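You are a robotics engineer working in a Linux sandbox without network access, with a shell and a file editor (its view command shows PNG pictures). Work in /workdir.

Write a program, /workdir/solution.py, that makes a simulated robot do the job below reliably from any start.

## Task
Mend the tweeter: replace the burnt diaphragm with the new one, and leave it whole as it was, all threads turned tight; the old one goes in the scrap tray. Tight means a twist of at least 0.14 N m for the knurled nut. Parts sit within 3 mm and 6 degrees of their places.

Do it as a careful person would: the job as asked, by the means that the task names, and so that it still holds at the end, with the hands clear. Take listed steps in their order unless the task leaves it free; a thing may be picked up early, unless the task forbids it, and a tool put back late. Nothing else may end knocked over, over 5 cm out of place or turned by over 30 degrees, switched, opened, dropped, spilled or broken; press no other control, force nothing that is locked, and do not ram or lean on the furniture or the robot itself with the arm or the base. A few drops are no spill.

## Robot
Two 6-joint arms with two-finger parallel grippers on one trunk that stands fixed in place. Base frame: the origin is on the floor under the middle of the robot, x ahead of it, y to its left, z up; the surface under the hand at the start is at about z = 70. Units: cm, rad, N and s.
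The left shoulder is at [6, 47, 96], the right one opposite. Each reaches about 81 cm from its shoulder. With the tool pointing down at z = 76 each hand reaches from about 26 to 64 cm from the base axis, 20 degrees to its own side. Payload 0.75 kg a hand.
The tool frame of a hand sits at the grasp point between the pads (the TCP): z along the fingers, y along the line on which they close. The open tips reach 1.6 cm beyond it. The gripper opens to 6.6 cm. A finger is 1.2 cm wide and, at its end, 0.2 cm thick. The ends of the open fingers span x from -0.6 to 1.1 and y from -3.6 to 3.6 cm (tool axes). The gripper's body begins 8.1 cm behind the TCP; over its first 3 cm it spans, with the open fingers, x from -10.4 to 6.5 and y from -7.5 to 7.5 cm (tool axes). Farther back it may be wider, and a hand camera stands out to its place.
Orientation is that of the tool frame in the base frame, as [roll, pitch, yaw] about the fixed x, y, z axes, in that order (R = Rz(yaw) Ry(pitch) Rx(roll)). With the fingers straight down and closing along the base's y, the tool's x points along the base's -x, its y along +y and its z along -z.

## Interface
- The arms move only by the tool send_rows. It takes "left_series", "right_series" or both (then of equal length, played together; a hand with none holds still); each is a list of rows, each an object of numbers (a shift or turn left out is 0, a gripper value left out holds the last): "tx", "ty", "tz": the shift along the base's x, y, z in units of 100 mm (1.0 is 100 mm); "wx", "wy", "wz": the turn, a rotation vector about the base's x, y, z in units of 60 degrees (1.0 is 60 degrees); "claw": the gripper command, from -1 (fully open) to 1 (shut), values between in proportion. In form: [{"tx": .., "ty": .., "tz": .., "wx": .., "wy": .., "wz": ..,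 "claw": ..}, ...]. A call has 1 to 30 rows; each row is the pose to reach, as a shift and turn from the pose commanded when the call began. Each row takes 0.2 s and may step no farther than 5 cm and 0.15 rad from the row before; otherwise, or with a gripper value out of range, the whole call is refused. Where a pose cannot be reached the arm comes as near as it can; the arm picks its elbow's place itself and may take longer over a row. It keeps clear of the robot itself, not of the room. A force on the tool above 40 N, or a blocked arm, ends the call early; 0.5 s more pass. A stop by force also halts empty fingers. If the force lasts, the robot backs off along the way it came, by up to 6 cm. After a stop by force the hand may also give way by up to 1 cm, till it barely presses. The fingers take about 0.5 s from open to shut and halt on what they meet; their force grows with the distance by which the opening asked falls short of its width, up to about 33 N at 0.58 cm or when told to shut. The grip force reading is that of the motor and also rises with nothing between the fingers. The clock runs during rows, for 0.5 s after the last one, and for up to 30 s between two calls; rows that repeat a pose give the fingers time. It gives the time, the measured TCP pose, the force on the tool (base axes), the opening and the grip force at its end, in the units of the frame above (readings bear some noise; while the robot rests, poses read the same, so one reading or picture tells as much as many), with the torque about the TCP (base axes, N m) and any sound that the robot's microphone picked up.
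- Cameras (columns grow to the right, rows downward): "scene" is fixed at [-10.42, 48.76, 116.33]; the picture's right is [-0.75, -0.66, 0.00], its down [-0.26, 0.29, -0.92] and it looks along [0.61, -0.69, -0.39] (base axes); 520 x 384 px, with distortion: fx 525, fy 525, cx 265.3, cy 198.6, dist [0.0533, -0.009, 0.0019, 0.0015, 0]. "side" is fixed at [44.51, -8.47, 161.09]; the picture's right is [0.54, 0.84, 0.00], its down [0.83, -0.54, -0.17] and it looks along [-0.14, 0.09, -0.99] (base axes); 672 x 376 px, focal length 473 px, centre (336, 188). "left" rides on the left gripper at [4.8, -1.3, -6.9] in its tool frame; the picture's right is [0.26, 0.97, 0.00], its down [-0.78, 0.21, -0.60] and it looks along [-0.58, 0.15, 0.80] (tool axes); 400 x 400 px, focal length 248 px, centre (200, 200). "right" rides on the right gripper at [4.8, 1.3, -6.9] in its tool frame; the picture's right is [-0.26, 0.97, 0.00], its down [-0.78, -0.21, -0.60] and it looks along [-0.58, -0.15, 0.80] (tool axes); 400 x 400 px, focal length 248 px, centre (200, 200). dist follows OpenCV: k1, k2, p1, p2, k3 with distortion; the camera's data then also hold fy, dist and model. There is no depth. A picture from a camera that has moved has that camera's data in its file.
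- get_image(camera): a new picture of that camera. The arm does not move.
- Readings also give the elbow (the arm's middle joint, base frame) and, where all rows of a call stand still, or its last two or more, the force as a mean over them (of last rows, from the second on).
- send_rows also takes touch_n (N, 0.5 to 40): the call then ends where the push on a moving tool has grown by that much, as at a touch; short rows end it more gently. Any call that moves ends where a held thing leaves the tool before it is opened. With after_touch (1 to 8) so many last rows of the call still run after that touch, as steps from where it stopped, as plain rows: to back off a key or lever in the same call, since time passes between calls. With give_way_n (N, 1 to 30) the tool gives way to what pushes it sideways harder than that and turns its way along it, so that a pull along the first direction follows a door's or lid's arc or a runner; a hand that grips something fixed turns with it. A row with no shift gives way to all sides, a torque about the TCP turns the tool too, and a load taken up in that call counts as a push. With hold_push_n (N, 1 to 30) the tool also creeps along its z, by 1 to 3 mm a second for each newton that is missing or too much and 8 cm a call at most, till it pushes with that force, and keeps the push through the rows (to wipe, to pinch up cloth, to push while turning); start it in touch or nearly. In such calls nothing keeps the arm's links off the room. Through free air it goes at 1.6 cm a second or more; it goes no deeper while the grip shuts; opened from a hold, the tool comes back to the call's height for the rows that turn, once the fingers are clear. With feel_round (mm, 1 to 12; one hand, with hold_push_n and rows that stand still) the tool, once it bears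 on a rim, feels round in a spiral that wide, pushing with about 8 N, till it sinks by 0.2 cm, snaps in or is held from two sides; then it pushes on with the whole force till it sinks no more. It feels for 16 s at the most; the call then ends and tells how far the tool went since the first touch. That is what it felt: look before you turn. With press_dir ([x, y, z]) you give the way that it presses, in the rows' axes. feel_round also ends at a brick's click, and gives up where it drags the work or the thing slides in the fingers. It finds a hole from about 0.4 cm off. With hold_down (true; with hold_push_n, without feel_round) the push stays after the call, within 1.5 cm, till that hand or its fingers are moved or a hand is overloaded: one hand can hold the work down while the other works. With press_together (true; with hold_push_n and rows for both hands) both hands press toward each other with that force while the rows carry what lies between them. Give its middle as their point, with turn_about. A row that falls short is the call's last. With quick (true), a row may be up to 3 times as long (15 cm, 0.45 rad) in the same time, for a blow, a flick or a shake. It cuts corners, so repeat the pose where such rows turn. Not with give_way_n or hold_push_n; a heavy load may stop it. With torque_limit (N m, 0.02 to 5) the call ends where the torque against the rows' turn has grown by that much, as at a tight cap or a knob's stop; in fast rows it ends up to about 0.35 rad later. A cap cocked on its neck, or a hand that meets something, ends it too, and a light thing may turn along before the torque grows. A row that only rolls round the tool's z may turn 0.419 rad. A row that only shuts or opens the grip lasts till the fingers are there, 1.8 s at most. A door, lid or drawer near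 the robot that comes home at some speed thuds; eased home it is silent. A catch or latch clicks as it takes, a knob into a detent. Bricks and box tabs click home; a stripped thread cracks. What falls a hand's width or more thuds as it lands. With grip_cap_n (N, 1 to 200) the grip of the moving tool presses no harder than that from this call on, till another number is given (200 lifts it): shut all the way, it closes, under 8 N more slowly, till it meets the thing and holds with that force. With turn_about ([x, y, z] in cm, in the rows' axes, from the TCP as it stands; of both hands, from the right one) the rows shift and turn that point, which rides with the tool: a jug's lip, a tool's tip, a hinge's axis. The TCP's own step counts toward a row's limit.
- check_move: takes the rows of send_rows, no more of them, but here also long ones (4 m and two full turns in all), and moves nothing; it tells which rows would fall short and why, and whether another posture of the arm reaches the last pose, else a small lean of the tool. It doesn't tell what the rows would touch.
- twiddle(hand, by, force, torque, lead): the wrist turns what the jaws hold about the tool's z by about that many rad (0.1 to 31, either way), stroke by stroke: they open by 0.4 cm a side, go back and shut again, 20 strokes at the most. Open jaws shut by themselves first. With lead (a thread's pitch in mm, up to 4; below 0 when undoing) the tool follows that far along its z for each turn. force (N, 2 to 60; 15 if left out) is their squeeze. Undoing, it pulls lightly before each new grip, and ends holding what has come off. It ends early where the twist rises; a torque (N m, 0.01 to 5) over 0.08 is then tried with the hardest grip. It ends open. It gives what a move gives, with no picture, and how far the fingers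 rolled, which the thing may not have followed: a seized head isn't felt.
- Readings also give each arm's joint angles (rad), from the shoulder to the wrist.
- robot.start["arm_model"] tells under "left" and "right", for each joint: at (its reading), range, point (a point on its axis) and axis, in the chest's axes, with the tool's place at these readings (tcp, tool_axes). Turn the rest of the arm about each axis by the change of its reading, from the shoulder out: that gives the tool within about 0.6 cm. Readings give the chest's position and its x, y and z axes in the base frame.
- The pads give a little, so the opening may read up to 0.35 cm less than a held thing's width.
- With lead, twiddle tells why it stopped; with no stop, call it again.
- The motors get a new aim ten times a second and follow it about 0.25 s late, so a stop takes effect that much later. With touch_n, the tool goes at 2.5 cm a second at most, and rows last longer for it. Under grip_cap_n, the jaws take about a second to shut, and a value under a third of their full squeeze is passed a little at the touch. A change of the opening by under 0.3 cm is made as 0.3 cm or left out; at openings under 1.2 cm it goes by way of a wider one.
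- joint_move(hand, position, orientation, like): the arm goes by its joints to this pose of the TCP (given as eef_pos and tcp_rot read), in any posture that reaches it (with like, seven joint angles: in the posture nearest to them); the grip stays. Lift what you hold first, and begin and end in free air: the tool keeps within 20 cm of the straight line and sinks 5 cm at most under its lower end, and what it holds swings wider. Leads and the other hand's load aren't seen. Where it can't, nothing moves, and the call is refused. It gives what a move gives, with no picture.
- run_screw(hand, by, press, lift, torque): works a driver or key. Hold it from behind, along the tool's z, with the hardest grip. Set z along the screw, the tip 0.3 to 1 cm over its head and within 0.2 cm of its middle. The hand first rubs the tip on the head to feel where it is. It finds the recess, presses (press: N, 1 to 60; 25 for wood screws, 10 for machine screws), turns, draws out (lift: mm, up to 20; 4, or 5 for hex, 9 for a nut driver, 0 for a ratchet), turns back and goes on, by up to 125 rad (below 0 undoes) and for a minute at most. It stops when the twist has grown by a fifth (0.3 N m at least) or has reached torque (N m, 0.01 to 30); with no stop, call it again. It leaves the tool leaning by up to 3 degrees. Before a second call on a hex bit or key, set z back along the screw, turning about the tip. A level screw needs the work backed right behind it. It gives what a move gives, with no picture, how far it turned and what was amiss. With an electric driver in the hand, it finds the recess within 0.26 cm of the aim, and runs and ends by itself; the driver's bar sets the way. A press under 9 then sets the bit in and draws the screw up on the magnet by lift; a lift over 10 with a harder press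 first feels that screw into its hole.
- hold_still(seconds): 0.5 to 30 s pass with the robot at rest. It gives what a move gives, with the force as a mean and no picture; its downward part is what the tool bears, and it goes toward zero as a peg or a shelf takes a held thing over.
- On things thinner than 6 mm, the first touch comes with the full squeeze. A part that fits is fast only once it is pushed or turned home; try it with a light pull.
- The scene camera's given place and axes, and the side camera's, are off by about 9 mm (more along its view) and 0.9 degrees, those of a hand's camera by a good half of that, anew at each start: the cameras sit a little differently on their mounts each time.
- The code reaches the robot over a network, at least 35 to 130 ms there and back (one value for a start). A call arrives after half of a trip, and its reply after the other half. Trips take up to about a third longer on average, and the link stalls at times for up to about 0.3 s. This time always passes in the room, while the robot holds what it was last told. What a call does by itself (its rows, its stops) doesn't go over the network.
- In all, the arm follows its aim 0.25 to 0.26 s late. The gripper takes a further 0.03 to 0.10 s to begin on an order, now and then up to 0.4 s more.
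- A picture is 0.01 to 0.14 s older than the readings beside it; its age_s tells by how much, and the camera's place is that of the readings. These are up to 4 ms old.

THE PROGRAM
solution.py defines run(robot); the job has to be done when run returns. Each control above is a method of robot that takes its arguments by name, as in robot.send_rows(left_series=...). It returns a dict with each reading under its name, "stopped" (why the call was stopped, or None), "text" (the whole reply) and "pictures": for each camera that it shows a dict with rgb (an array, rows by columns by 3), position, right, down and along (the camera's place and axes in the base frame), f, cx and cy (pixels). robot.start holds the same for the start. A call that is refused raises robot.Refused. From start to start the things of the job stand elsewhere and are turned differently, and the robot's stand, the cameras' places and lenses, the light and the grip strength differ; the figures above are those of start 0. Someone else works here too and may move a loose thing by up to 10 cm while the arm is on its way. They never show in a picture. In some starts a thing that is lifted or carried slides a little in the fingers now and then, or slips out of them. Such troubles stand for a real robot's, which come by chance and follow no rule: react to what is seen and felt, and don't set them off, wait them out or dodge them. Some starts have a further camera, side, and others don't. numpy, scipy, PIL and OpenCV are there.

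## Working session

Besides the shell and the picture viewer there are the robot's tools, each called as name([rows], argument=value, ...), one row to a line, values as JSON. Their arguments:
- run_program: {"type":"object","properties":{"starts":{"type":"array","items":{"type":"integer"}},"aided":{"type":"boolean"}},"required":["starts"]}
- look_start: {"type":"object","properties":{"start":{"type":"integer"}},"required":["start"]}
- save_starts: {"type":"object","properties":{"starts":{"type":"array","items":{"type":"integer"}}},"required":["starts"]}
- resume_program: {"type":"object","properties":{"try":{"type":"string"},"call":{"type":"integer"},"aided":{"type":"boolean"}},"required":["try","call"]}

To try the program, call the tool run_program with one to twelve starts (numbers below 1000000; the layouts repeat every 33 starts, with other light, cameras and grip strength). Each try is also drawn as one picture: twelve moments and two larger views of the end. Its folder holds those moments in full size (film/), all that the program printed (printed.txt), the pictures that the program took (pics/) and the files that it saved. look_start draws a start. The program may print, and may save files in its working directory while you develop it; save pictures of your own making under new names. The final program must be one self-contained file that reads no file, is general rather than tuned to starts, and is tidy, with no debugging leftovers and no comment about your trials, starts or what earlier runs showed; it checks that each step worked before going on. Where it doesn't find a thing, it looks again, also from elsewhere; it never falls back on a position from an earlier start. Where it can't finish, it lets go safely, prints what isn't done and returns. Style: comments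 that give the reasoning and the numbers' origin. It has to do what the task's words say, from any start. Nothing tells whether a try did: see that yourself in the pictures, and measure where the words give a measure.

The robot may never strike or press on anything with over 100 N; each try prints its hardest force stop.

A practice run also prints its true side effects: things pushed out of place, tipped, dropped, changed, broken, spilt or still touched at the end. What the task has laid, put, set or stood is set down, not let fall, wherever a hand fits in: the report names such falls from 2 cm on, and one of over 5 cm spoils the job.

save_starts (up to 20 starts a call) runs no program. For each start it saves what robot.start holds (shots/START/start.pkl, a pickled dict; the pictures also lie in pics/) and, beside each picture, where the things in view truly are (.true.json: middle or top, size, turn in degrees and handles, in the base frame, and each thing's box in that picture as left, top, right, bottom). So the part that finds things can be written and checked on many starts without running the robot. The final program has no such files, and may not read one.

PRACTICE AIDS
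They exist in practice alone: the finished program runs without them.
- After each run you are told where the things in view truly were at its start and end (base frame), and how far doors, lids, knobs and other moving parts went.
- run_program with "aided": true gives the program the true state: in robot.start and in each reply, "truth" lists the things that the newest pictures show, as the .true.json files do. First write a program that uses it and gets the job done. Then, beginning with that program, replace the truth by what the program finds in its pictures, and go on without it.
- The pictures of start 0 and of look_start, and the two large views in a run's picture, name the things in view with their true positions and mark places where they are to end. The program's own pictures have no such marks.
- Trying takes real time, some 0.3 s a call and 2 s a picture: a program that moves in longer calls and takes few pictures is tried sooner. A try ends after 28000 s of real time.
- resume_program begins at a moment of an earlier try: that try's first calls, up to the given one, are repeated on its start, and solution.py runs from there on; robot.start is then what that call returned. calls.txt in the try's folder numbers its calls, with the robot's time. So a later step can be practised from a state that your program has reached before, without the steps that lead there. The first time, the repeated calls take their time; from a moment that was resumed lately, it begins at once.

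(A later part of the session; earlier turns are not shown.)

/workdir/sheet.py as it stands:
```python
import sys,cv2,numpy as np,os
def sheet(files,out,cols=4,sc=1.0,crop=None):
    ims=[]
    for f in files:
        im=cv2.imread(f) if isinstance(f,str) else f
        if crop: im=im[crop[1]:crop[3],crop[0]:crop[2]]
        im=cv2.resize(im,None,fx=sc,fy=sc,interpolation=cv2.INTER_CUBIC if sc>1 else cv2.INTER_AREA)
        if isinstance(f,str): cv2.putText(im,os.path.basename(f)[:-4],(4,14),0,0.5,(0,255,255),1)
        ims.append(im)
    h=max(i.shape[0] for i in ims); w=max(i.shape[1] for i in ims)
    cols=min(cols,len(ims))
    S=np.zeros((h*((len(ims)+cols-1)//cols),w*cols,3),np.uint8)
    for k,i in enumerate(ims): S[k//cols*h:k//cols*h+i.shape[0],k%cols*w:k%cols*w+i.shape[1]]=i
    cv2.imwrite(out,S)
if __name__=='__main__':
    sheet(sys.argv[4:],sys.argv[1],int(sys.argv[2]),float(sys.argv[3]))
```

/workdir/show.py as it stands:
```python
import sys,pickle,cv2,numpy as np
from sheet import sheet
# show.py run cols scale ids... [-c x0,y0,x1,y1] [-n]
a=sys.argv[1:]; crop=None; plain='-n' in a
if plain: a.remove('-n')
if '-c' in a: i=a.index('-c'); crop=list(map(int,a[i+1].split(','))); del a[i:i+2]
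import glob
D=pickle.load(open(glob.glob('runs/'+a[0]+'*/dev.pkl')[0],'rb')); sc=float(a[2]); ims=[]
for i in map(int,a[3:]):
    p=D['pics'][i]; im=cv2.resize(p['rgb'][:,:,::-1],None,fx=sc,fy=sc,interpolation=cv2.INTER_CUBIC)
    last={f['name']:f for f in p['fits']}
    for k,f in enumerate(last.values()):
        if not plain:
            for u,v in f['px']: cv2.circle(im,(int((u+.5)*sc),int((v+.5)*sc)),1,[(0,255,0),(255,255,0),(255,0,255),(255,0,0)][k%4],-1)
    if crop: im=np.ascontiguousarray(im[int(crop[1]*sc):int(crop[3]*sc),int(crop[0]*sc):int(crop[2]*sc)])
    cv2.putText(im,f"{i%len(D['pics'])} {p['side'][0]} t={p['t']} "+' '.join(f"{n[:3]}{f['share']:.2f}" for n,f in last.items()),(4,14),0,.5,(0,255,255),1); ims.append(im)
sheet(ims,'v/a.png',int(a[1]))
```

run_program(starts=[4], aided=true)

```text
start 4: the program ran to its end; ended at 331 s after 44 calls; force stops 0; side effects: none; picture: runs/008_start4/film.png
truly, at the start (base frame, cm): new diaphragm middle [38.2, -20.3, 72.0], turned -13.0 degrees; black back cover middle [38.5, -2.0, 76.0], turned -90.0 degrees; knurled nut middle [38.5, 1.0, 77.5], turned -90.0 degrees; knurled nut middle [38.5, -5.0, 77.5], turned -90.0 degrees; burnt diaphragm middle [38.5, -2.0, 75.2], turned -90.0 degrees; scrap top [39.5, 13.0, 71.6], turned -90.0 degrees; scrap tray middle [39.5, 13.0, 72.6], turned -90.0 degrees; tweeter leaflet middle [56.0, -2.0, 84.5], turned -90.0 degrees; driver magnet middle [38.5, -2.0, 74.6], turned -90.0 degrees; service board middle [46.0, -2.0, 71.0], turned -90.0 degrees; small yellow t-shirt middle [36.2, -42.1, 72.6], its own corners (two of the hem, then the upper outer ends) [[38.0, -42.9, 70.1], [34.6, -37.1, 70.1], [32.4, -33.4, 70.5], [42.8, -49.4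, 70.1]], the middle of its top edge [36.1, -30.6, 70.1], 24% lying open
truly, at the end (base frame, cm): new diaphragm middle [38.2, -20.3, 72.0], turned -13.0 degrees; black back cover middle [38.5, -2.0, 76.0], turned -91.0 degrees; knurled nut middle [38.5, 1.0, 77.5], turned -90.0 degrees; knurled nut middle [38.4, -5.0, 77.9], turned 9.0 degrees; burnt diaphragm middle [38.5, -2.0, 75.2], turned -90.0 degrees; scrap top [39.5, 13.0, 71.6], turned -90.0 degrees; driver magnet middle [38.5, -2.0, 74.6], turned -90.0 degrees; service board middle [46.0, -2.0, 71.0], turned -90.0 degrees; tweeter leaflet middle [56.0, -2.0, 84.5], turned -90.0 degrees; scrap tray middle [39.5, 13.0, 72.6], turned -90.0 degrees; small yellow t-shirt middle [36.2, -42.1, 72.6], its own corners (two of the hem, then the upper outer ends) [[38.0, -42.9, 70.1], [34.6, -37.1, 70.1], [32.4, -33.4, 70.5], [42.8, -49.4, 70.1]], the middle of its top edge [36.1, -30.6, 70.1], 24% lying open; paint brush middle [61.0, -38.0, 70.8], turned 5.0 degrees; sponge middle [73.1, -29.4, 71.6]
.3 -0.5] deg [ 0.12 -0.07  0.03]
[([38.5, 1.0, 77.5], -90.0, 0), ([38.5, -5.0, 77.6], -107.0, 0)]
['time: 158.2', 'right_eef_pos: [38.11, -4.49, 78.99]', 'right_tcp_rot: [-3.096, -0.021, 0.192]', 'right_wrist_force: [2.8, 4.4, 0.3]', 'right_mean force: [2.57, 3.32, 0.62]', 'right_wrist_torque: [-0.17, 0.08, 0.05]', 'right_gripper_width: 3.25', 'right_grip_force: 0.1', 'right_joint angles: [0.916, 0.799, 0.0, 1.246, 0.021, 1.051, -2.428]', 'right_elbow: [21.59, -26.58, 112.62]', 'fingers rolled: -6.301', 'strokes: 3'] tool [-0.08  -3.018  7.829]
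   pic 11 r t=158.2 magnet 0.71/51 innov mm [-0.1 -0.4 -0.2] deg [ 0.1  -0.09  0.03]
[([38.5, 1.0, 77.5], -90.0, 0), ([38.5, -5.0, 77.7], -107.0, 0)]
['time: 196.9', 'right_eef_pos: [38.08, -4.51, 78.96]', 'right_tcp_rot: [-3.098, -0.019, 0.178]', 'right_wrist_force: [1.9, 2.9, -0.3]', 'right_mean force: [2.3, 3.09, 0.55]', 'right_wrist_torque: [-0.09, 0.01, -0.02]', 'right_gripper_width: 3.25', 'right_grip_force: 0.0', 'right_joint angles: [0.916, 0.799, 0.0, 1.246, 0.023, 1.051, -2.414]', 'right_elbow: [21.6, -26.6, 112.6]', 'fingers rolled: -6.301', 'strokes: 3'] tool [-0.115 -3.06   7.785]
   pic 12 r t=196.9 magnet 0.66/53 innov mm [ 0.   0.1 -0.2] deg [ 0.11 -0.06  0.08]
[([38.5, 1.0, 77.5], -90.0, 0), ([38.4, -5.0, 77.8], -105.0, 0)]
['time: 261.8', 'right_eef_pos: [38.08, -4.69, 78.58]', 'right_tcp_rot: [-3.136, -0.014, 0.401]', 'right_wrist_force: [-1.3, -2.8, 0.5]', 'right_mean force: [0.22, -1.39, 1.68]', 'right_wrist_torque: [-0.1, 0.02, -0.01]', 'right_gripper_width: 6.57', 'right_grip_force: 0.1', 'right_joint angles: [0.923, 0.82, 0.0, 1.22, -0.003, 1.086, -2.62]', 'right_elbow: [21.71, -26.31, 112.1]', 'fingers rolled: -3.334', 'strokes: 3'] tool [-0.104 -3.247  7.416]
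   pic 13 r t=261.8 magnet 0.78/46 innov mm [-0.2 -0.8  0.1] deg [ 0.03 -0.08  0.01]
[([38.5, 1.1, 77.5], -90.0, 0), ([38.5, -4.9, 77.8], 93.0, 0)]
['time: 330.3', 'right_eef_pos: [38.01, -4.49, 79.18]', 'right_tcp_rot: [-3.129, -0.005, 0.391]', 'right_wrist_force: [1.5, 2.4, -0.3]', 'right_mean force: [1.99, 2.84, 0.32]', 'right_wrist_torque: [-0.13, 0.08, 0.0]', 'right_gripper_width: 3.29', 'right_grip_force: 0.1', 'right_joint angles: [0.923, 0.819, 0.0, 1.203, 0.007, 1.11, -2.615]', 'right_elbow: [21.69, -26.3, 112.2]', 'fingers rolled: -4.869', 'strokes: 7'] tool [-0.178 -3.084  8.011]
   pic 14 r t=330.3 magnet 0.73/44 innov mm [ 0.1  0.2 -0.1] deg [ 0.09 -0.07  0.05]
[([38.5, 1.0, 77.5], -90.0, 0), ([38.4, -5.0, 77.9], 9.0, 0)]
```

```bash
cd /workdir; sed "s/'right_tcp_rot[^]]*\]', //; s/'right_elbow[^]]*\]', //" runs/008_start4/printed.txt | grep -v '^left\|^chest' | cut -c1-420; python3 show.py 008 4 1 0 1 2 3 4 5 7 8 9 11 13 14
```

```text
fingers 0.9861111111111112 [-0.004  0.006  0.006  0.425 -0.093  0.048]
fingers 0.9166666666666666 [-0.004  0.008  0.006  0.427 -0.093  0.05 ]
   pic 2 r t=8.1 magnet 0.92/61 innov mm [ 3.7 -5.   1.3] deg [-2.34  0.33 -4.08]
   pic 3 r t=10.9 magnet 0.80/60 innov mm [-0.8 -0.4  0. ] deg [0.08 0.18 0.03]
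   pic 4 r t=13.0 magnet 0.88/69 innov mm [ 0.1  0.1 -0.1] deg [-0.05  0.05 -0.03]
   pic 5 r t=17.2 magnet 0.76/55 innov mm [0.2 0.5 0.1] deg [-0.08 -0.11 -0.  ]
[-0.603  0.763 -0.002 -1.104  1.479  3.502] [-38.456   2.752 -70.396  -0.003  -0.005   0.007   0.005   0.428  -0.093   0.048]
   settle True calls 0 miss mm [ 1.3 -0.5  0.2] deg [ 0.  -0.3 -0.1]
   pic 6 r t=19.1 magnet 0.84/43 innov mm [ 0.8 -0.   0. ] deg [-0.02  0.03 -0.02]
   settle True calls 5 miss mm [ 0.3 -0.2 -0.1] deg [ 0.1 -0.2  0.6]
   pic 7 r t=25.4 magnet 0.82/38 innov mm [-0.1 -0.  -0.2] deg [-0.04  0.04 -0.01]
   settle True calls 0 miss mm [ 0.3 -0.1  0.1] deg [ 0.2 -0.2  0.6]
time: 26.7
right_eef_pos: [38.13, -4.47, 78.7]
right_tcp_rot: [3.103, 0.01, -3.086]
right_wrist_force: [1.0, 0.1, -0.8]
right_mean force: [1.04, 0.84, 0.2]
right_wrist_torque: [0.04, -0.05, -0.01]
right_gripper_width: 2.08
right_grip_force: 32.9
right_joint angles: [0.918, 0.813, 0.0, 1.23, 0.021, 1.063, 0.852]
right_elbow: [21.72, -26.47, 112.3]
right joints allow a turn about the tool's z of: [2.094, -3.84]
   pic 8 r t=26.7 magnet 0.82/38 innov mm [0.  0.1 0. ] deg [-0.03  0.01  0.  ]
['time: 68.3', 'right_eef_pos: [38.1, -4.49, 79.0]', 'right_wrist_force: [1.2, 2.9, -0.3]', 'right_mean force: [2.15, 3.22, 0.18]', 'right_wrist_torque: [-0.15, 0.06, 0.01]', 'right_gripper_width: 6.6', 'right_grip_force: 0.0', 'right_joint angles: [0.918, 0.798, 0.0, 1.248, 0.019, 1.047, -2.302]', 'fingers rolled: -6.301', 'strokes: 4'] tool [-0.064 -2.989  7.869]
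   pic 9 r t=68.3 magnet 0.65/55 innov mm [-0.2 -0.2 -0. ] deg [ 0.13 -0.19  0.01]
[([38.5, 1.0, 77.5], -90.0, 0), ([38.5, -5.0, 77.6], -107.0, 0)]
['time: 119.6', 'right_eef_pos: [38.14, -4.51, 78.94]', 'right_wrist_force: [3.4, 3.6, 0.4]', 'right_mean force: [2.52, 3.43, 0.42]', 'right_wrist_torque: [-0.21, 0.1, 0.05]', 'right_gripper_width: 6.57', 'right_grip_force: 0.0', 'right_joint angles: [0.916, 0.799, 0.0, 1.248, 0.021, 1.045, -2.442]', 'fingers rolled: -6.301', 'strokes: 3'] tool [-0.035 -3.019  7.81 ]
   pic 10 r t=119.6 magnet 0.64/50 innov mm [-0.3 -0.3 -0.5] deg [ 0.12 -0.07  0.03]
[([38.5, 1.0, 77.5], -90.0, 0), ([38.5, -5.0, 77.6], -107.0, 0)]
['time: 158.2', 'right_eef_pos: [38.11, -4.49, 78.99]', 'right_wrist_force: [2.8, 4.4, 0.3]', 'right_mean force: [2.57, 3.32, 0.62]', 'right_wrist_torque: [-0.17, 0.08, 0.05]', 'right_gripper_width: 3.25', 'right_grip_force: 0.1', 'right_joint angles: [0.916, 0.799, 0.0, 1.246, 0.021, 1.051, -2.428]', 'fingers rolled: -6.301', 'strokes: 3'] tool [-0.08  -3.018  7.829]
   pic 11 r t=158.2 magnet 0.71/51 innov mm [-0.1 -0.4 -0.2] deg [ 0.1  -0.09  0.03]
[([38.5, 1.0, 77.5], -90.0, 0), ([38.5, -5.0, 77.7], -107.0, 0)]
['time: 196.9', 'right_eef_pos: [38.08, -4.51, 78.96]', 'right_wrist_force: [1.9, 2.9, -0.3]', 'right_mean force: [2.3, 3.09, 0.55]', 'right_wrist_torque: [-0.09, 0.01, -0.02]', 'right_gripper_width: 3.25', 'right_grip_force: 0.0', 'right_joint angles: [0.916, 0.799, 0.0, 1.246, 0.023, 1.051, -2.414]', 'fingers rolled: -6.301', 'strokes: 3'] tool [-0.115 -3.06   7.785]
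   pic 12 r t=196.9 magnet 0.66/53 innov mm [ 0.   0.1 -0.2] deg [ 0.11 -0.06  0.08]
[([38.5, 1.0, 77.5], -90.0, 0), ([38.4, -5.0, 77.8], -105.0, 0)]
['time: 261.8', 'right_eef_pos: [38.08, -4.69, 78.58]', 'right_wrist_force: [-1.3, -2.8, 0.5]', 'right_mean force: [0.22, -1.39, 1.68]', 'right_wrist_torque: [-0.1, 0.02, -0.01]', 'right_gripper_width: 6.57', 'right_grip_force: 0.1', 'right_joint angles: [0.923, 0.82, 0.0, 1.22, -0.003, 1.086, -2.62]', 'fingers rolled: -3.334', 'strokes: 3'] tool [-0.104 -3.247  7.416]
   pic 13 r t=261.8 magnet 0.78/46 innov mm [-0.2 -0.8  0.1] deg [ 0.03 -0.08  0.01]
[([38.5, 1.1, 77.5], -90.0, 0), ([38.5, -4.9, 77.8], 93.0, 0)]
['time: 330.3', 'right_eef_pos: [38.01, -4.49, 79.18]', 'right_wrist_force: [1.5, 2.4, -0.3]', 'right_mean force: [1.99, 2.84, 0.32]', 'right_wrist_torque: [-0.13, 0.08, 0.0]', 'right_gripper_width: 3.29', 'right_grip_force: 0.1', 'right_joint angles: [0.923, 0.819, 0.0, 1.203, 0.007, 1.11, -2.615]', 'fingers rolled: -4.869', 'strokes: 7'] tool [-0.178 -3.084  8.011]
   pic 14 r t=330.3 magnet 0.73/44 innov mm [ 0.1  0.2 -0.1] deg [ 0.09 -0.07  0.05]
[([38.5, 1.0, 77.5], -90.0, 0), ([38.4, -5.0, 77.9], 9.0, 0)]
```

View /workdir/v/a.png

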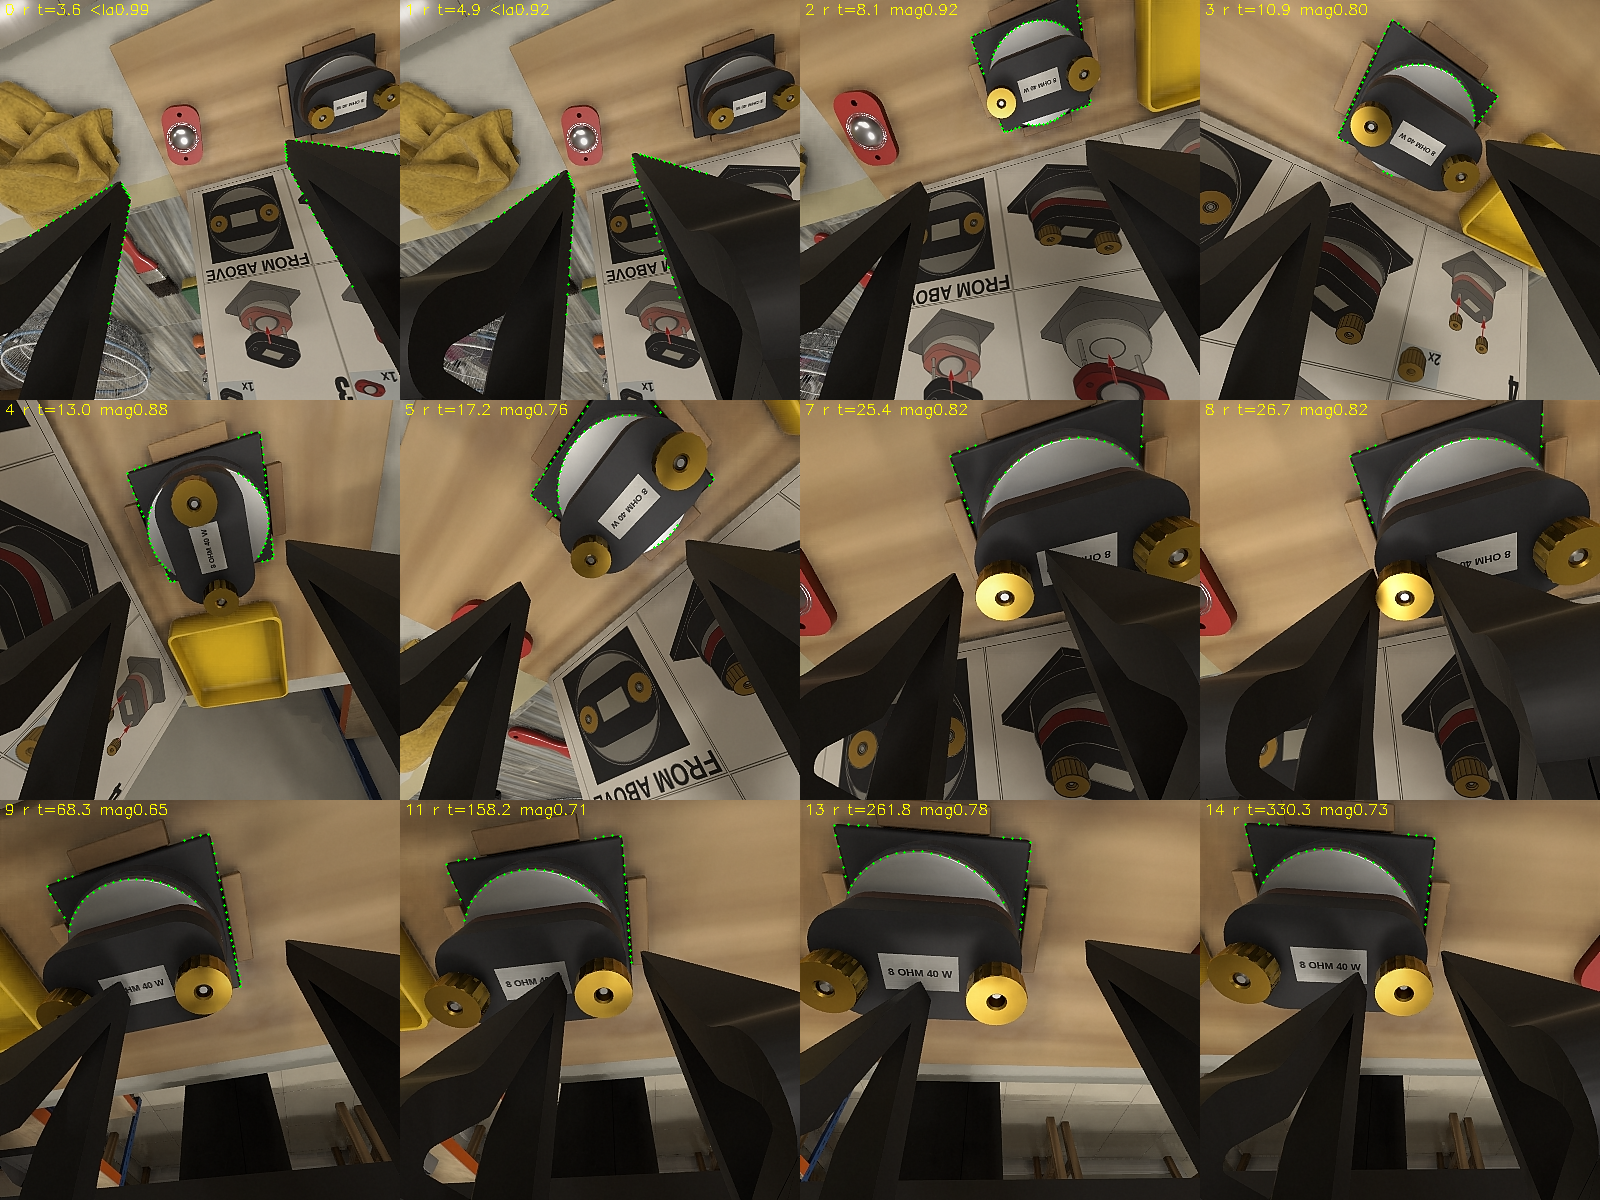

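```bash
cd /workdir && ls && cat build.sh && wc -l src/*.py x1.py
```

```text
build.sh
kin.py
old
pics
runs
sheet.py
shots
show.py
solution.py
src
start0
v
x1.py
#!/bin/sh
# ./build.sh [task file] [nodev]
cd /workdir
cat src/a_head.py src/b_shapes.py src/c_vision.py src/d_arm.py ${1:-src/e_*.py} > solution.py
[ -z "$2" ] && cat src/dev.py >> solution.py
python3 -c "import ast;ast.parse(open('solution.py').read())"
  132 src/a_head.py
  150 src/b_shapes.py
  124 src/c_vision.py
  271 src/d_arm.py
   37 src/dev.py
   25 x1.py
  739 total
```

```bash
cd /workdir && cat src/a_head.py src/b_shapes.py
```

```text
import cv2
import numpy as np
from scipy.spatial.transform import Rotation

UP = np.array([0.0, 0.0, 1.0])


class Trouble(Exception):
    """A step that could not be done."""


# ---------------------------------------------------------------- poses (4 x 4, cm)

def turn(vector):
    return Rotation.from_rotvec(vector).as_matrix()


def turn_vector(R):
    return Rotation.from_matrix(R).as_rotvec()


def pose(p=(0, 0, 0), R=None):
    T = np.eye(4)
    T[:3, 3] = p
    if R is not None:
        T[:3, :3] = R
    return T


def flat(x, y, z=0.0, yaw=0.0):
    """The pose of a thing that lies level."""
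    return pose((x, y, z), turn(UP * yaw))


def downward(p, yaw):
    """A tool pose with the fingers straight down; at yaw 0 they close along y."""
    return pose(p, turn(UP * yaw) @ np.diag([-1.0, 1.0, -1.0]))


def inv(T):
    return pose(-T[:3, :3].T @ T[:3, 3], T[:3, :3].T)


def apply(T, points):
    return np.asarray(points, float) @ T[:3, :3].T + T[:3, 3]


def twist(six):
    """A small pose change from its rotation vector and shift."""
    return pose(six[3:], turn(six[:3]))


def untwist(T):
    return np.r_[turn_vector(T[:3, :3]), T[:3, 3]]


def shifted(T, by):
    return pose(by) @ T


def between(A, B, share):
    w = turn_vector(B[:3, :3] @ A[:3, :3].T)
    return pose(A[:3, 3] + share * (B[:3, 3] - A[:3, 3]), turn(share * w) @ A[:3, :3])


def yaw_of(T):
    return float(np.arctan2(-T[0, 1], T[1, 1]))


def tilt_of(T):
    return float(np.arccos(np.clip(T[2, 2], -1, 1)))


def wrap(angle, period=2 * np.pi):
    return (angle + period / 2) % period - period / 2


def spread(turns, shifts):
    """A covariance for a pose from its standard deviations (rad, cm)."""
    return np.diag(np.r_[np.broadcast_to(turns, 3), np.broadcast_to(shifts, 3)] ** 2)


class Chain:
    """One arm's kinematics, from the model that the robot gives at the start."""

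    def __init__(self, start, side):
        model = start["arm_model"][side]
        chest = pose(start["chest position"], np.array(start["chest axes"], float).T)
        # One of the seven listed joints is a dummy without an axis.
        self.used = [i for i, a in enumerate(model["axis"]) if np.linalg.norm(a) > 0.5]
        self.zero = np.array(model["at"])[self.used]
        self.limits = np.array(model["range"])[self.used]
        self.points = apply(chest, np.array(model["point"])[self.used])
        axes = np.array(model["axis"])[self.used] @ chest[:3, :3].T
        self.axes = axes / np.linalg.norm(axes, axis=1)[:, None]
        self.crosses = np.array([np.cross(np.eye(3), a) for a in self.axes])
        tool_axes = chest[:3, :3] @ np.array(model["tool_axes"]).T
        self.tool = pose(apply(chest, model["tcp"]), Rotation.from_matrix(tool_axes).as_matrix())
        self.shoulder = self.points[1]
        self.hand = float(np.linalg.norm(self.tool[:3, 3] - self.points[4]))
        self.span = float(np.linalg.norm(self.points[2] - self.points[1])
                          + np.linalg.norm(self.points[4] - self.points[2]))

    def forward(self, q, jacobian=False):
        T, axes, points = np.eye(4), [], []
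        for axis, point, K, angle in zip(self.axes, self.points, self.crosses, q - self.zero):
            axes.append(T[:3, :3] @ axis)
            points.append(apply(T, point))
            R = np.eye(3) + np.sin(angle) * K + (1 - np.cos(angle)) * K @ K
            T = T @ pose(point - R @ point, R)
        T = T @ self.tool
        if not jacobian:
            return T
        axes = np.array(axes)
        return T, np.vstack([axes.T, np.cross(axes, T[:3, 3] - np.array(points)).T])

    def inverse(self, goal, q):
        """The joint angles nearest to q that give this pose, or come as near as can be."""
        q = np.array(q, float)
        weight = np.r_[[self.hand] * 3, 1, 1, 1]
        for _ in range(60):
            T, J = self.forward(q, True)
            error = weight * np.r_[turn_vector(goal[:3, :3] @ T[:3, :3].T), goal[:3, 3] - T[:3, 3]]
            if np.abs(error).max() < 1e-3:
                break
            J = J * weight[:, None]
            step = np.linalg.solve(J.T @ J + 0.05 * np.eye(6), J.T @ error)
            q += step * min(1.0, 0.3 / max(np.abs(step).max(), 1e-9))
            q = np.clip(q, self.limits[:, 0], self.limits[:, 1])
        return q


# ---------------------------------------------------------------- the shapes of things
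# Sizes are in cm and were measured by fitting these outlines to close pictures from many
# sides. The room's frame here is the tweeter's: the origin lies on the board under the
# magnet's axis, x points away from the robot, and the studs stand on the y axis.

PLATE_HALF, PLATE_TOP = 4.5, 0.6
MAGNET_RADIUS, STEEL_RADIUS, STEEL_TOP = 4.1, 3.95, 3.2
STUD_Y, STUD_TOP, STUD_RADIUS = 3.0, 6.9, 0.2
PART_HALF, PART_CORNER = (2.4, 4.0), 1.8     # the outline of cover and diaphragms
FLANGE, COVER_HEIGHT = 0.9, 1.53
LABEL_HALF = (0.8, 1.5)
HOLE_RADIUS = 0.3
NUT_RADIUS, NUT_FACE, NUT_HEIGHT = 1.1, 1.07, 1.4
TIP = 1.7                                    # how far the fingertips reach beyond the TCP

# Which way the colour changes from inside an edge to outside it, as weights of R, G, B.
BRIGHTER, DARKER, ANY = (1, 1, 1), (-1, -1, -1), (0, 0, 0)
LESS_RED, MORE_RED = (-1, 1, 0), (1, -1, 0)


def circle(radius, count, centre=(0, 0)):
    """Points on a circle and their outward normals."""
    angles = np.arange(count) * 2 * np.pi / count
    normals = np.c_[np.cos(angles), np.sin(angles)]
    return normals * radius + centre, normals


def rounded(half, corner, step):
    """Points on a rounded rectangle and their outward normals."""
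    inner = np.array(half) - corner
    points, normals = [], []
    for axis in (0, 1):
        count = max(1, round(2 * inner[1 - axis] / step))
        for along in ((np.arange(count) + 0.5) / count * 2 - 1) * inner[1 - axis]:
            for sign in (1, -1):
                normal = np.eye(2)[axis] * sign
                points.append(normal * half[axis] + np.eye(2)[1 - axis] * along)
                normals.append(normal)
    count = 4 * round(corner * np.pi / 2 / step)
    for angle in (np.arange(count) + 0.5) * 2 * np.pi / max(count, 1):
        normal = np.array([np.cos(angle), np.sin(angle)])
        points.append(np.sign(normal) * inner + corner * normal)
        normals.append(normal)
    return np.array(points), np.array(normals)


def lifted(points, z):
    return np.c_[points, np.broadcast_to(z, len(points))]


def prism(points, bottom, top):
    return np.r_[lifted(points, bottom), lifted(points, top)]


def edges(outline, z, change, keep=slice(None)):
    """A table of edge points: place, tangent, outward direction and colour change."""
    points, normals = outline
    normals = lifted(normals, 0.0)
    table = np.c_[lifted(points, z), np.cross(UP, normals), normals,
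                  np.broadcast_to(change, (len(points), 3))]
    return table[keep]


def facing(outline, eye):
    """Where an upright wall shows its face to the eye, so that its foot is the outline."""
    points, normals = outline
    return ((eye[:2] - points) * normals).sum(axis=1) > 0


def clear_of(table, eye, radius, top):
    """The edge points that an upright cylinder round the origin doesn't hide."""
    points = table[:, :3]
    rise = np.clip((top - points[:, 2]) / (eye[2] - points[:, 2]), 0, 1)
    ray = (eye - points)[:, :2]
    share = np.clip(-(points[:, :2] * ray).sum(axis=1) / (ray * ray).sum(axis=1), 0, rise)
    return table[np.linalg.norm(points[:, :2] + share[:, None] * ray, axis=1) > radius]


PLATE_OUTLINE = rounded((PLATE_HALF, PLATE_HALF), 0.25, 0.42)
STEEL_OUTLINE = circle(STEEL_RADIUS, 72)
PART_OUTLINE = rounded(PART_HALF, PART_CORNER, 0.35)
LABEL_OUTLINE = rounded(LABEL_HALF, 0.1, 0.25)
NUT_OUTLINE = circle(NUT_FACE, 36)


def magnet_edges(eye):
    """The black plate against the wood, and the rim of the bright steel top."""
    points, normals = PLATE_OUTLINE
    front = facing(PLATE_OUTLINE, eye)
    # Cleats, 5 cm long, hide the foot in the middle of each side.
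    by_cleat = np.abs((points * normals[:, ::-1]).sum(axis=1)) < 3.0
    plate = edges(PLATE_OUTLINE, np.where(front, 0.0, PLATE_TOP), BRIGHTER, ~(front & by_cleat))
    return np.r_[clear_of(plate, eye, MAGNET_RADIUS + 0.15, STEEL_TOP),
                 edges(STEEL_OUTLINE, STEEL_TOP, DARKER)]


def cover_edges(eye):
    foot = facing(PART_OUTLINE, eye)
    return np.r_[edges(PART_OUTLINE, COVER_HEIGHT, ANY, ~foot),
                 edges(LABEL_OUTLINE, COVER_HEIGHT, DARKER)]


def diaphragm_edges(eye):
    holes = [edges(circle(HOLE_RADIUS, 10, (0, y)), FLANGE, ANY) for y in (-STUD_Y, STUD_Y)]
    return np.vstack([edges(PART_OUTLINE, FLANGE, ANY)] + holes)


def nut_edges(eye):
    return np.r_[edges(NUT_OUTLINE, NUT_HEIGHT, ANY), edges(circle(HOLE_RADIUS, 12), NUT_HEIGHT, DARKER[:1] * 0 + BRIGHTER)]


def finger_corners(width, sign):
    """In the tool's frame: the tip's outer front, inner front and inner back corners, then a
    point up the outer front edge and one up the inner back edge."""
    corners = np.array([[0.835, 0.225, 1.718], [0.835, -0.006, 1.718], [-0.137, -0.006, 1.718],
                        [1.603, 1.791, -2.0], [-1.824, 0.459, -3.0]])
    corners[:, 1] = sign * (corners[:, 1] + width / 2)
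    return corners


def finger_edges(width):
    """The three straight edges that outline each finger near its tip."""
    rows = []
    for sign in (1, -1):
        corners = finger_corners(width, sign)
        middle = corners[[0, 2, 3, 4]].mean(axis=0)
        for a, b, count, first, last in ((0, 3, 14, 0.06, 0.9), (1, 2, 6, 0.15, 0.85),
                                         (2, 4, 16, 0.05, 0.95)):
            along = corners[b] - corners[a]
            for share in np.linspace(first, last, count):
                point = corners[a] + share * along
                rows.append(np.r_[point, along, point - middle, BRIGHTER])
    return np.array(rows)


def finger_solids(width):
    """Convex pieces that hold the fingers as far up as a hand's camera sees them."""
    solids = []
    for sign in (1, -1):
        corners = finger_corners(width, sign)
        upper = np.array([[1.7, 0.4, -2.0], [2.0, 0.6, -4.0], [2.0, 2.7, -4.0],
                          [-2.4, 0.6, -4.6], [-2.4, 2.9, -4.6]])
        shoulder = np.array([[x, y, z] for x, z in ((2.0, -3.0), (3.0, -4.2), (2.8, -6.0), (0.0, -6.0))
                             for y in (0.5, 3.2)])
        for extra in (upper, shoulder):
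            extra[:, 1] = sign * (extra[:, 1] + width / 2)
        solids += [np.r_[corners, upper], shoulder]
    return solids
```

```bash
cd /workdir && cat src/c_vision.py
```

```text
# ---------------------------------------------------------------- fitting shapes to pictures

class Picture:
    """A hand camera's picture, with the means to fit edge models to it."""

    def __init__(self, data):
        self.rgb = np.asarray(data["rgb"])
        self.smooth = cv2.GaussianBlur(self.rgb.astype(np.float32), (0, 0), 0.6)
        self.size = np.array(self.rgb.shape[1::-1])
        self.f = float(data["f"])
        self.centre = np.array([data["cx"], data["cy"]]) - 0.5   # as an index of pixels
        self.camera = None                                        # its pose in the room

    def project(self, points):
        """Pixels of points that are given in the camera's frame."""
        return self.centre + self.f * points[..., :2] / np.maximum(points[..., 2:], 0.3)

    def mask(self, solids):
        """Where these convex solids (camera frame) lie in the picture, with a margin."""
        mask = np.zeros(self.rgb.shape[:2], np.uint8)
        for solid in solids:
            if solid[:, 2].max() > 0.3:
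                hull = cv2.convexHull(np.clip(self.project(solid), -3000, 3000).astype(np.int32))
                cv2.fillConvexPoly(mask, hull, 1)
        return cv2.dilate(mask, np.ones((5, 5), np.uint8)) > 0

    def shows(self, pixels, hidden):
        inside = ((pixels > 3) & (pixels < self.size - 4)).all(axis=-1)
        at = np.clip(np.round(pixels), 0, self.size - 1).astype(int)
        return inside if hidden is None else inside & ~hidden[at[..., 1], at[..., 0]]

    def trace(self, model, T, hidden):
        """The visible edge points of a thing at T (camera frame): pixels, outward normals,
        colour changes and how each moves along its normal with a twist of the thing."""
        table = model(inv(T)[:3, 3])
        points = apply(T, table[:, :3])
        pixels = self.project(points)
        seen = self.shows(pixels, hidden) & (points[:, 2] > 1.0)
        table, points, pixels = table[seen], points[seen], pixels[seen]
        along = self.project(points + 1e-3 * table[:, 3:6] @ T[:3, :3].T) - pixels
        outward = self.project(points + 1e-3 * table[:, 6:9] @ T[:3, :3].T) - pixels
        normals = np.c_[along[:, 1], -along[:, 0]]
        normals /= np.linalg.norm(normals, axis=1)[:, None] + 1e-12
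        normals *= np.where((normals * outward).sum(axis=1) < 0, -1, 1)[:, None]
        slope = np.c_[normals, -(normals * points[:, :2]).sum(axis=1) / points[:, 2]]
        slope = (slope * self.f / points[:, 2:]) @ T[:3, :3]
        return pixels, normals, table[:, 9:], np.c_[np.cross(table[:, :3], slope), slope]

    def nearest_edges(self, pixels, normals, changes, reach):
        """How far along each normal the likeliest edge lies, and whether there is one."""
        steps = np.arange(-reach - 1, reach + 1.01, 0.5)
        across = np.c_[-normals[:, 1], normals[:, 0]]
        colours = 0
        for side in (-1, 0, 1):
            at = (pixels + side * across)[:, None] + steps[None, :, None] * normals[:, None]
            colours = colours + cv2.remap(self.smooth, at.astype(np.float32), None, cv2.INTER_LINEAR,
                                          borderMode=cv2.BORDER_REPLICATE) / 3
        change = colours[:, 2:] - colours[:, :-2]
        steps = steps[1:-1]
        strength = np.linalg.norm(change, axis=2)
        right_way = (change * changes[:, None]).sum(axis=2) >= 0
        middle = strength[:, 1:-1]
        peaks = (middle >= strength[:, :-2]) & (middle > strength[:, 2:]) & right_way[:, 1:-1]
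        score = np.where(peaks, middle * np.exp(-0.5 * (steps[1:-1] / (0.7 * reach)) ** 2), 0)
        rows, best = np.arange(len(pixels)), score.argmax(axis=1) + 1
        a, b, c = (strength[rows, best + k] for k in (-1, 0, 1))
        offsets = steps[best] + 0.25 * np.clip((a - c) / np.minimum(a - 2 * b + c, -1e-6), -2, 2)
        # The grain of the pictures stays under 6 levels a pixel.
        return offsets, (score.max(axis=1) > 0) & (b > 6)

    def fit(self, model, prior, covariance, hidden=None, start=None, reaches=(6, 4, 3, 2, 2)):
        """Fits a thing's pose (camera frame) to the edges, held by what is known already."""
        T = prior if start is None else start
        weight = np.linalg.inv(covariance)
        fit = Fit(T, covariance, 0.0, 0)
        for reach in reaches:
            pixels, normals, changes, J = self.trace(model, T, hidden)
            if len(pixels) < 8:
                return Fit(T, covariance, 0.0, 0)
            offsets, found = self.nearest_edges(pixels, normals, changes, reach)
            known, step, scale = untwist(inv(prior) @ T), np.zeros(6), reach / 4
            for _ in range(5):
                # Cauchy weights; neighbours err alike, so a point counts as 0.5 px at best.
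                w = found / (1 + ((offsets - J @ step) / scale) ** 2) / scale ** 2
                information = J.T @ (J * w[:, None]) + weight
                step = np.linalg.solve(information, J.T @ (w * offsets) - weight @ known)
            T = T @ twist(step)
            good = found & (np.abs(offsets - J @ step) < 0.8)
            fit = Fit(T, np.linalg.inv(information), float(good.mean()), len(good))
        return fit

    def search(self, model, starts, hidden, span):
        """Slides the model's edges over the picture from each start, by up to span pixels,
        and gives the pose that meets most edges."""
        blurred = cv2.GaussianBlur(self.smooth, (0, 0), 1.5)
        gx, gy = (cv2.Sobel(blurred, -1, *order) / 8 for order in ((1, 0), (0, 1)))
        if hidden is not None:
            gx[hidden], gy[hidden] = 0, 0
        grid = np.arange(-span, span + 1, 2)
        shifts = np.stack(np.meshgrid(grid, grid), axis=-1).reshape(-1, 1, 2)
        best = (-np.inf, starts[0], np.zeros(2))
        for T in starts:
            pixels, normals, changes, _ = self.trace(model, T, None)
            if len(pixels) < 8:
                continue
            at = (pixels[None] + shifts).astype(np.float32)
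            slope = (cv2.remap(gx, at, None, cv2.INTER_NEAREST) * normals[:, :1]
                     + cv2.remap(gy, at, None, cv2.INTER_NEAREST) * normals[:, 1:])
            signed = np.einsum("spc,pc->sp", slope, changes)
            meets = np.where(changes.any(axis=1), signed, np.abs(slope).sum(axis=2) - 3)
            score = np.clip(meets, -12, 12).mean(axis=1)
            if score.max() > best[0]:
                best = (score.max(), T, shifts[score.argmax(), 0])
        _, T, shift = best
        return shifted(T, np.r_[shift * T[2, 3] / self.f, 0])


class Fit:
    """A fitted pose, its covariance, and the share and number of edge points behind it."""

    def __init__(self, T, covariance, share, count):
        self.pose, self.covariance, self.share, self.count = T, covariance, share, count
```

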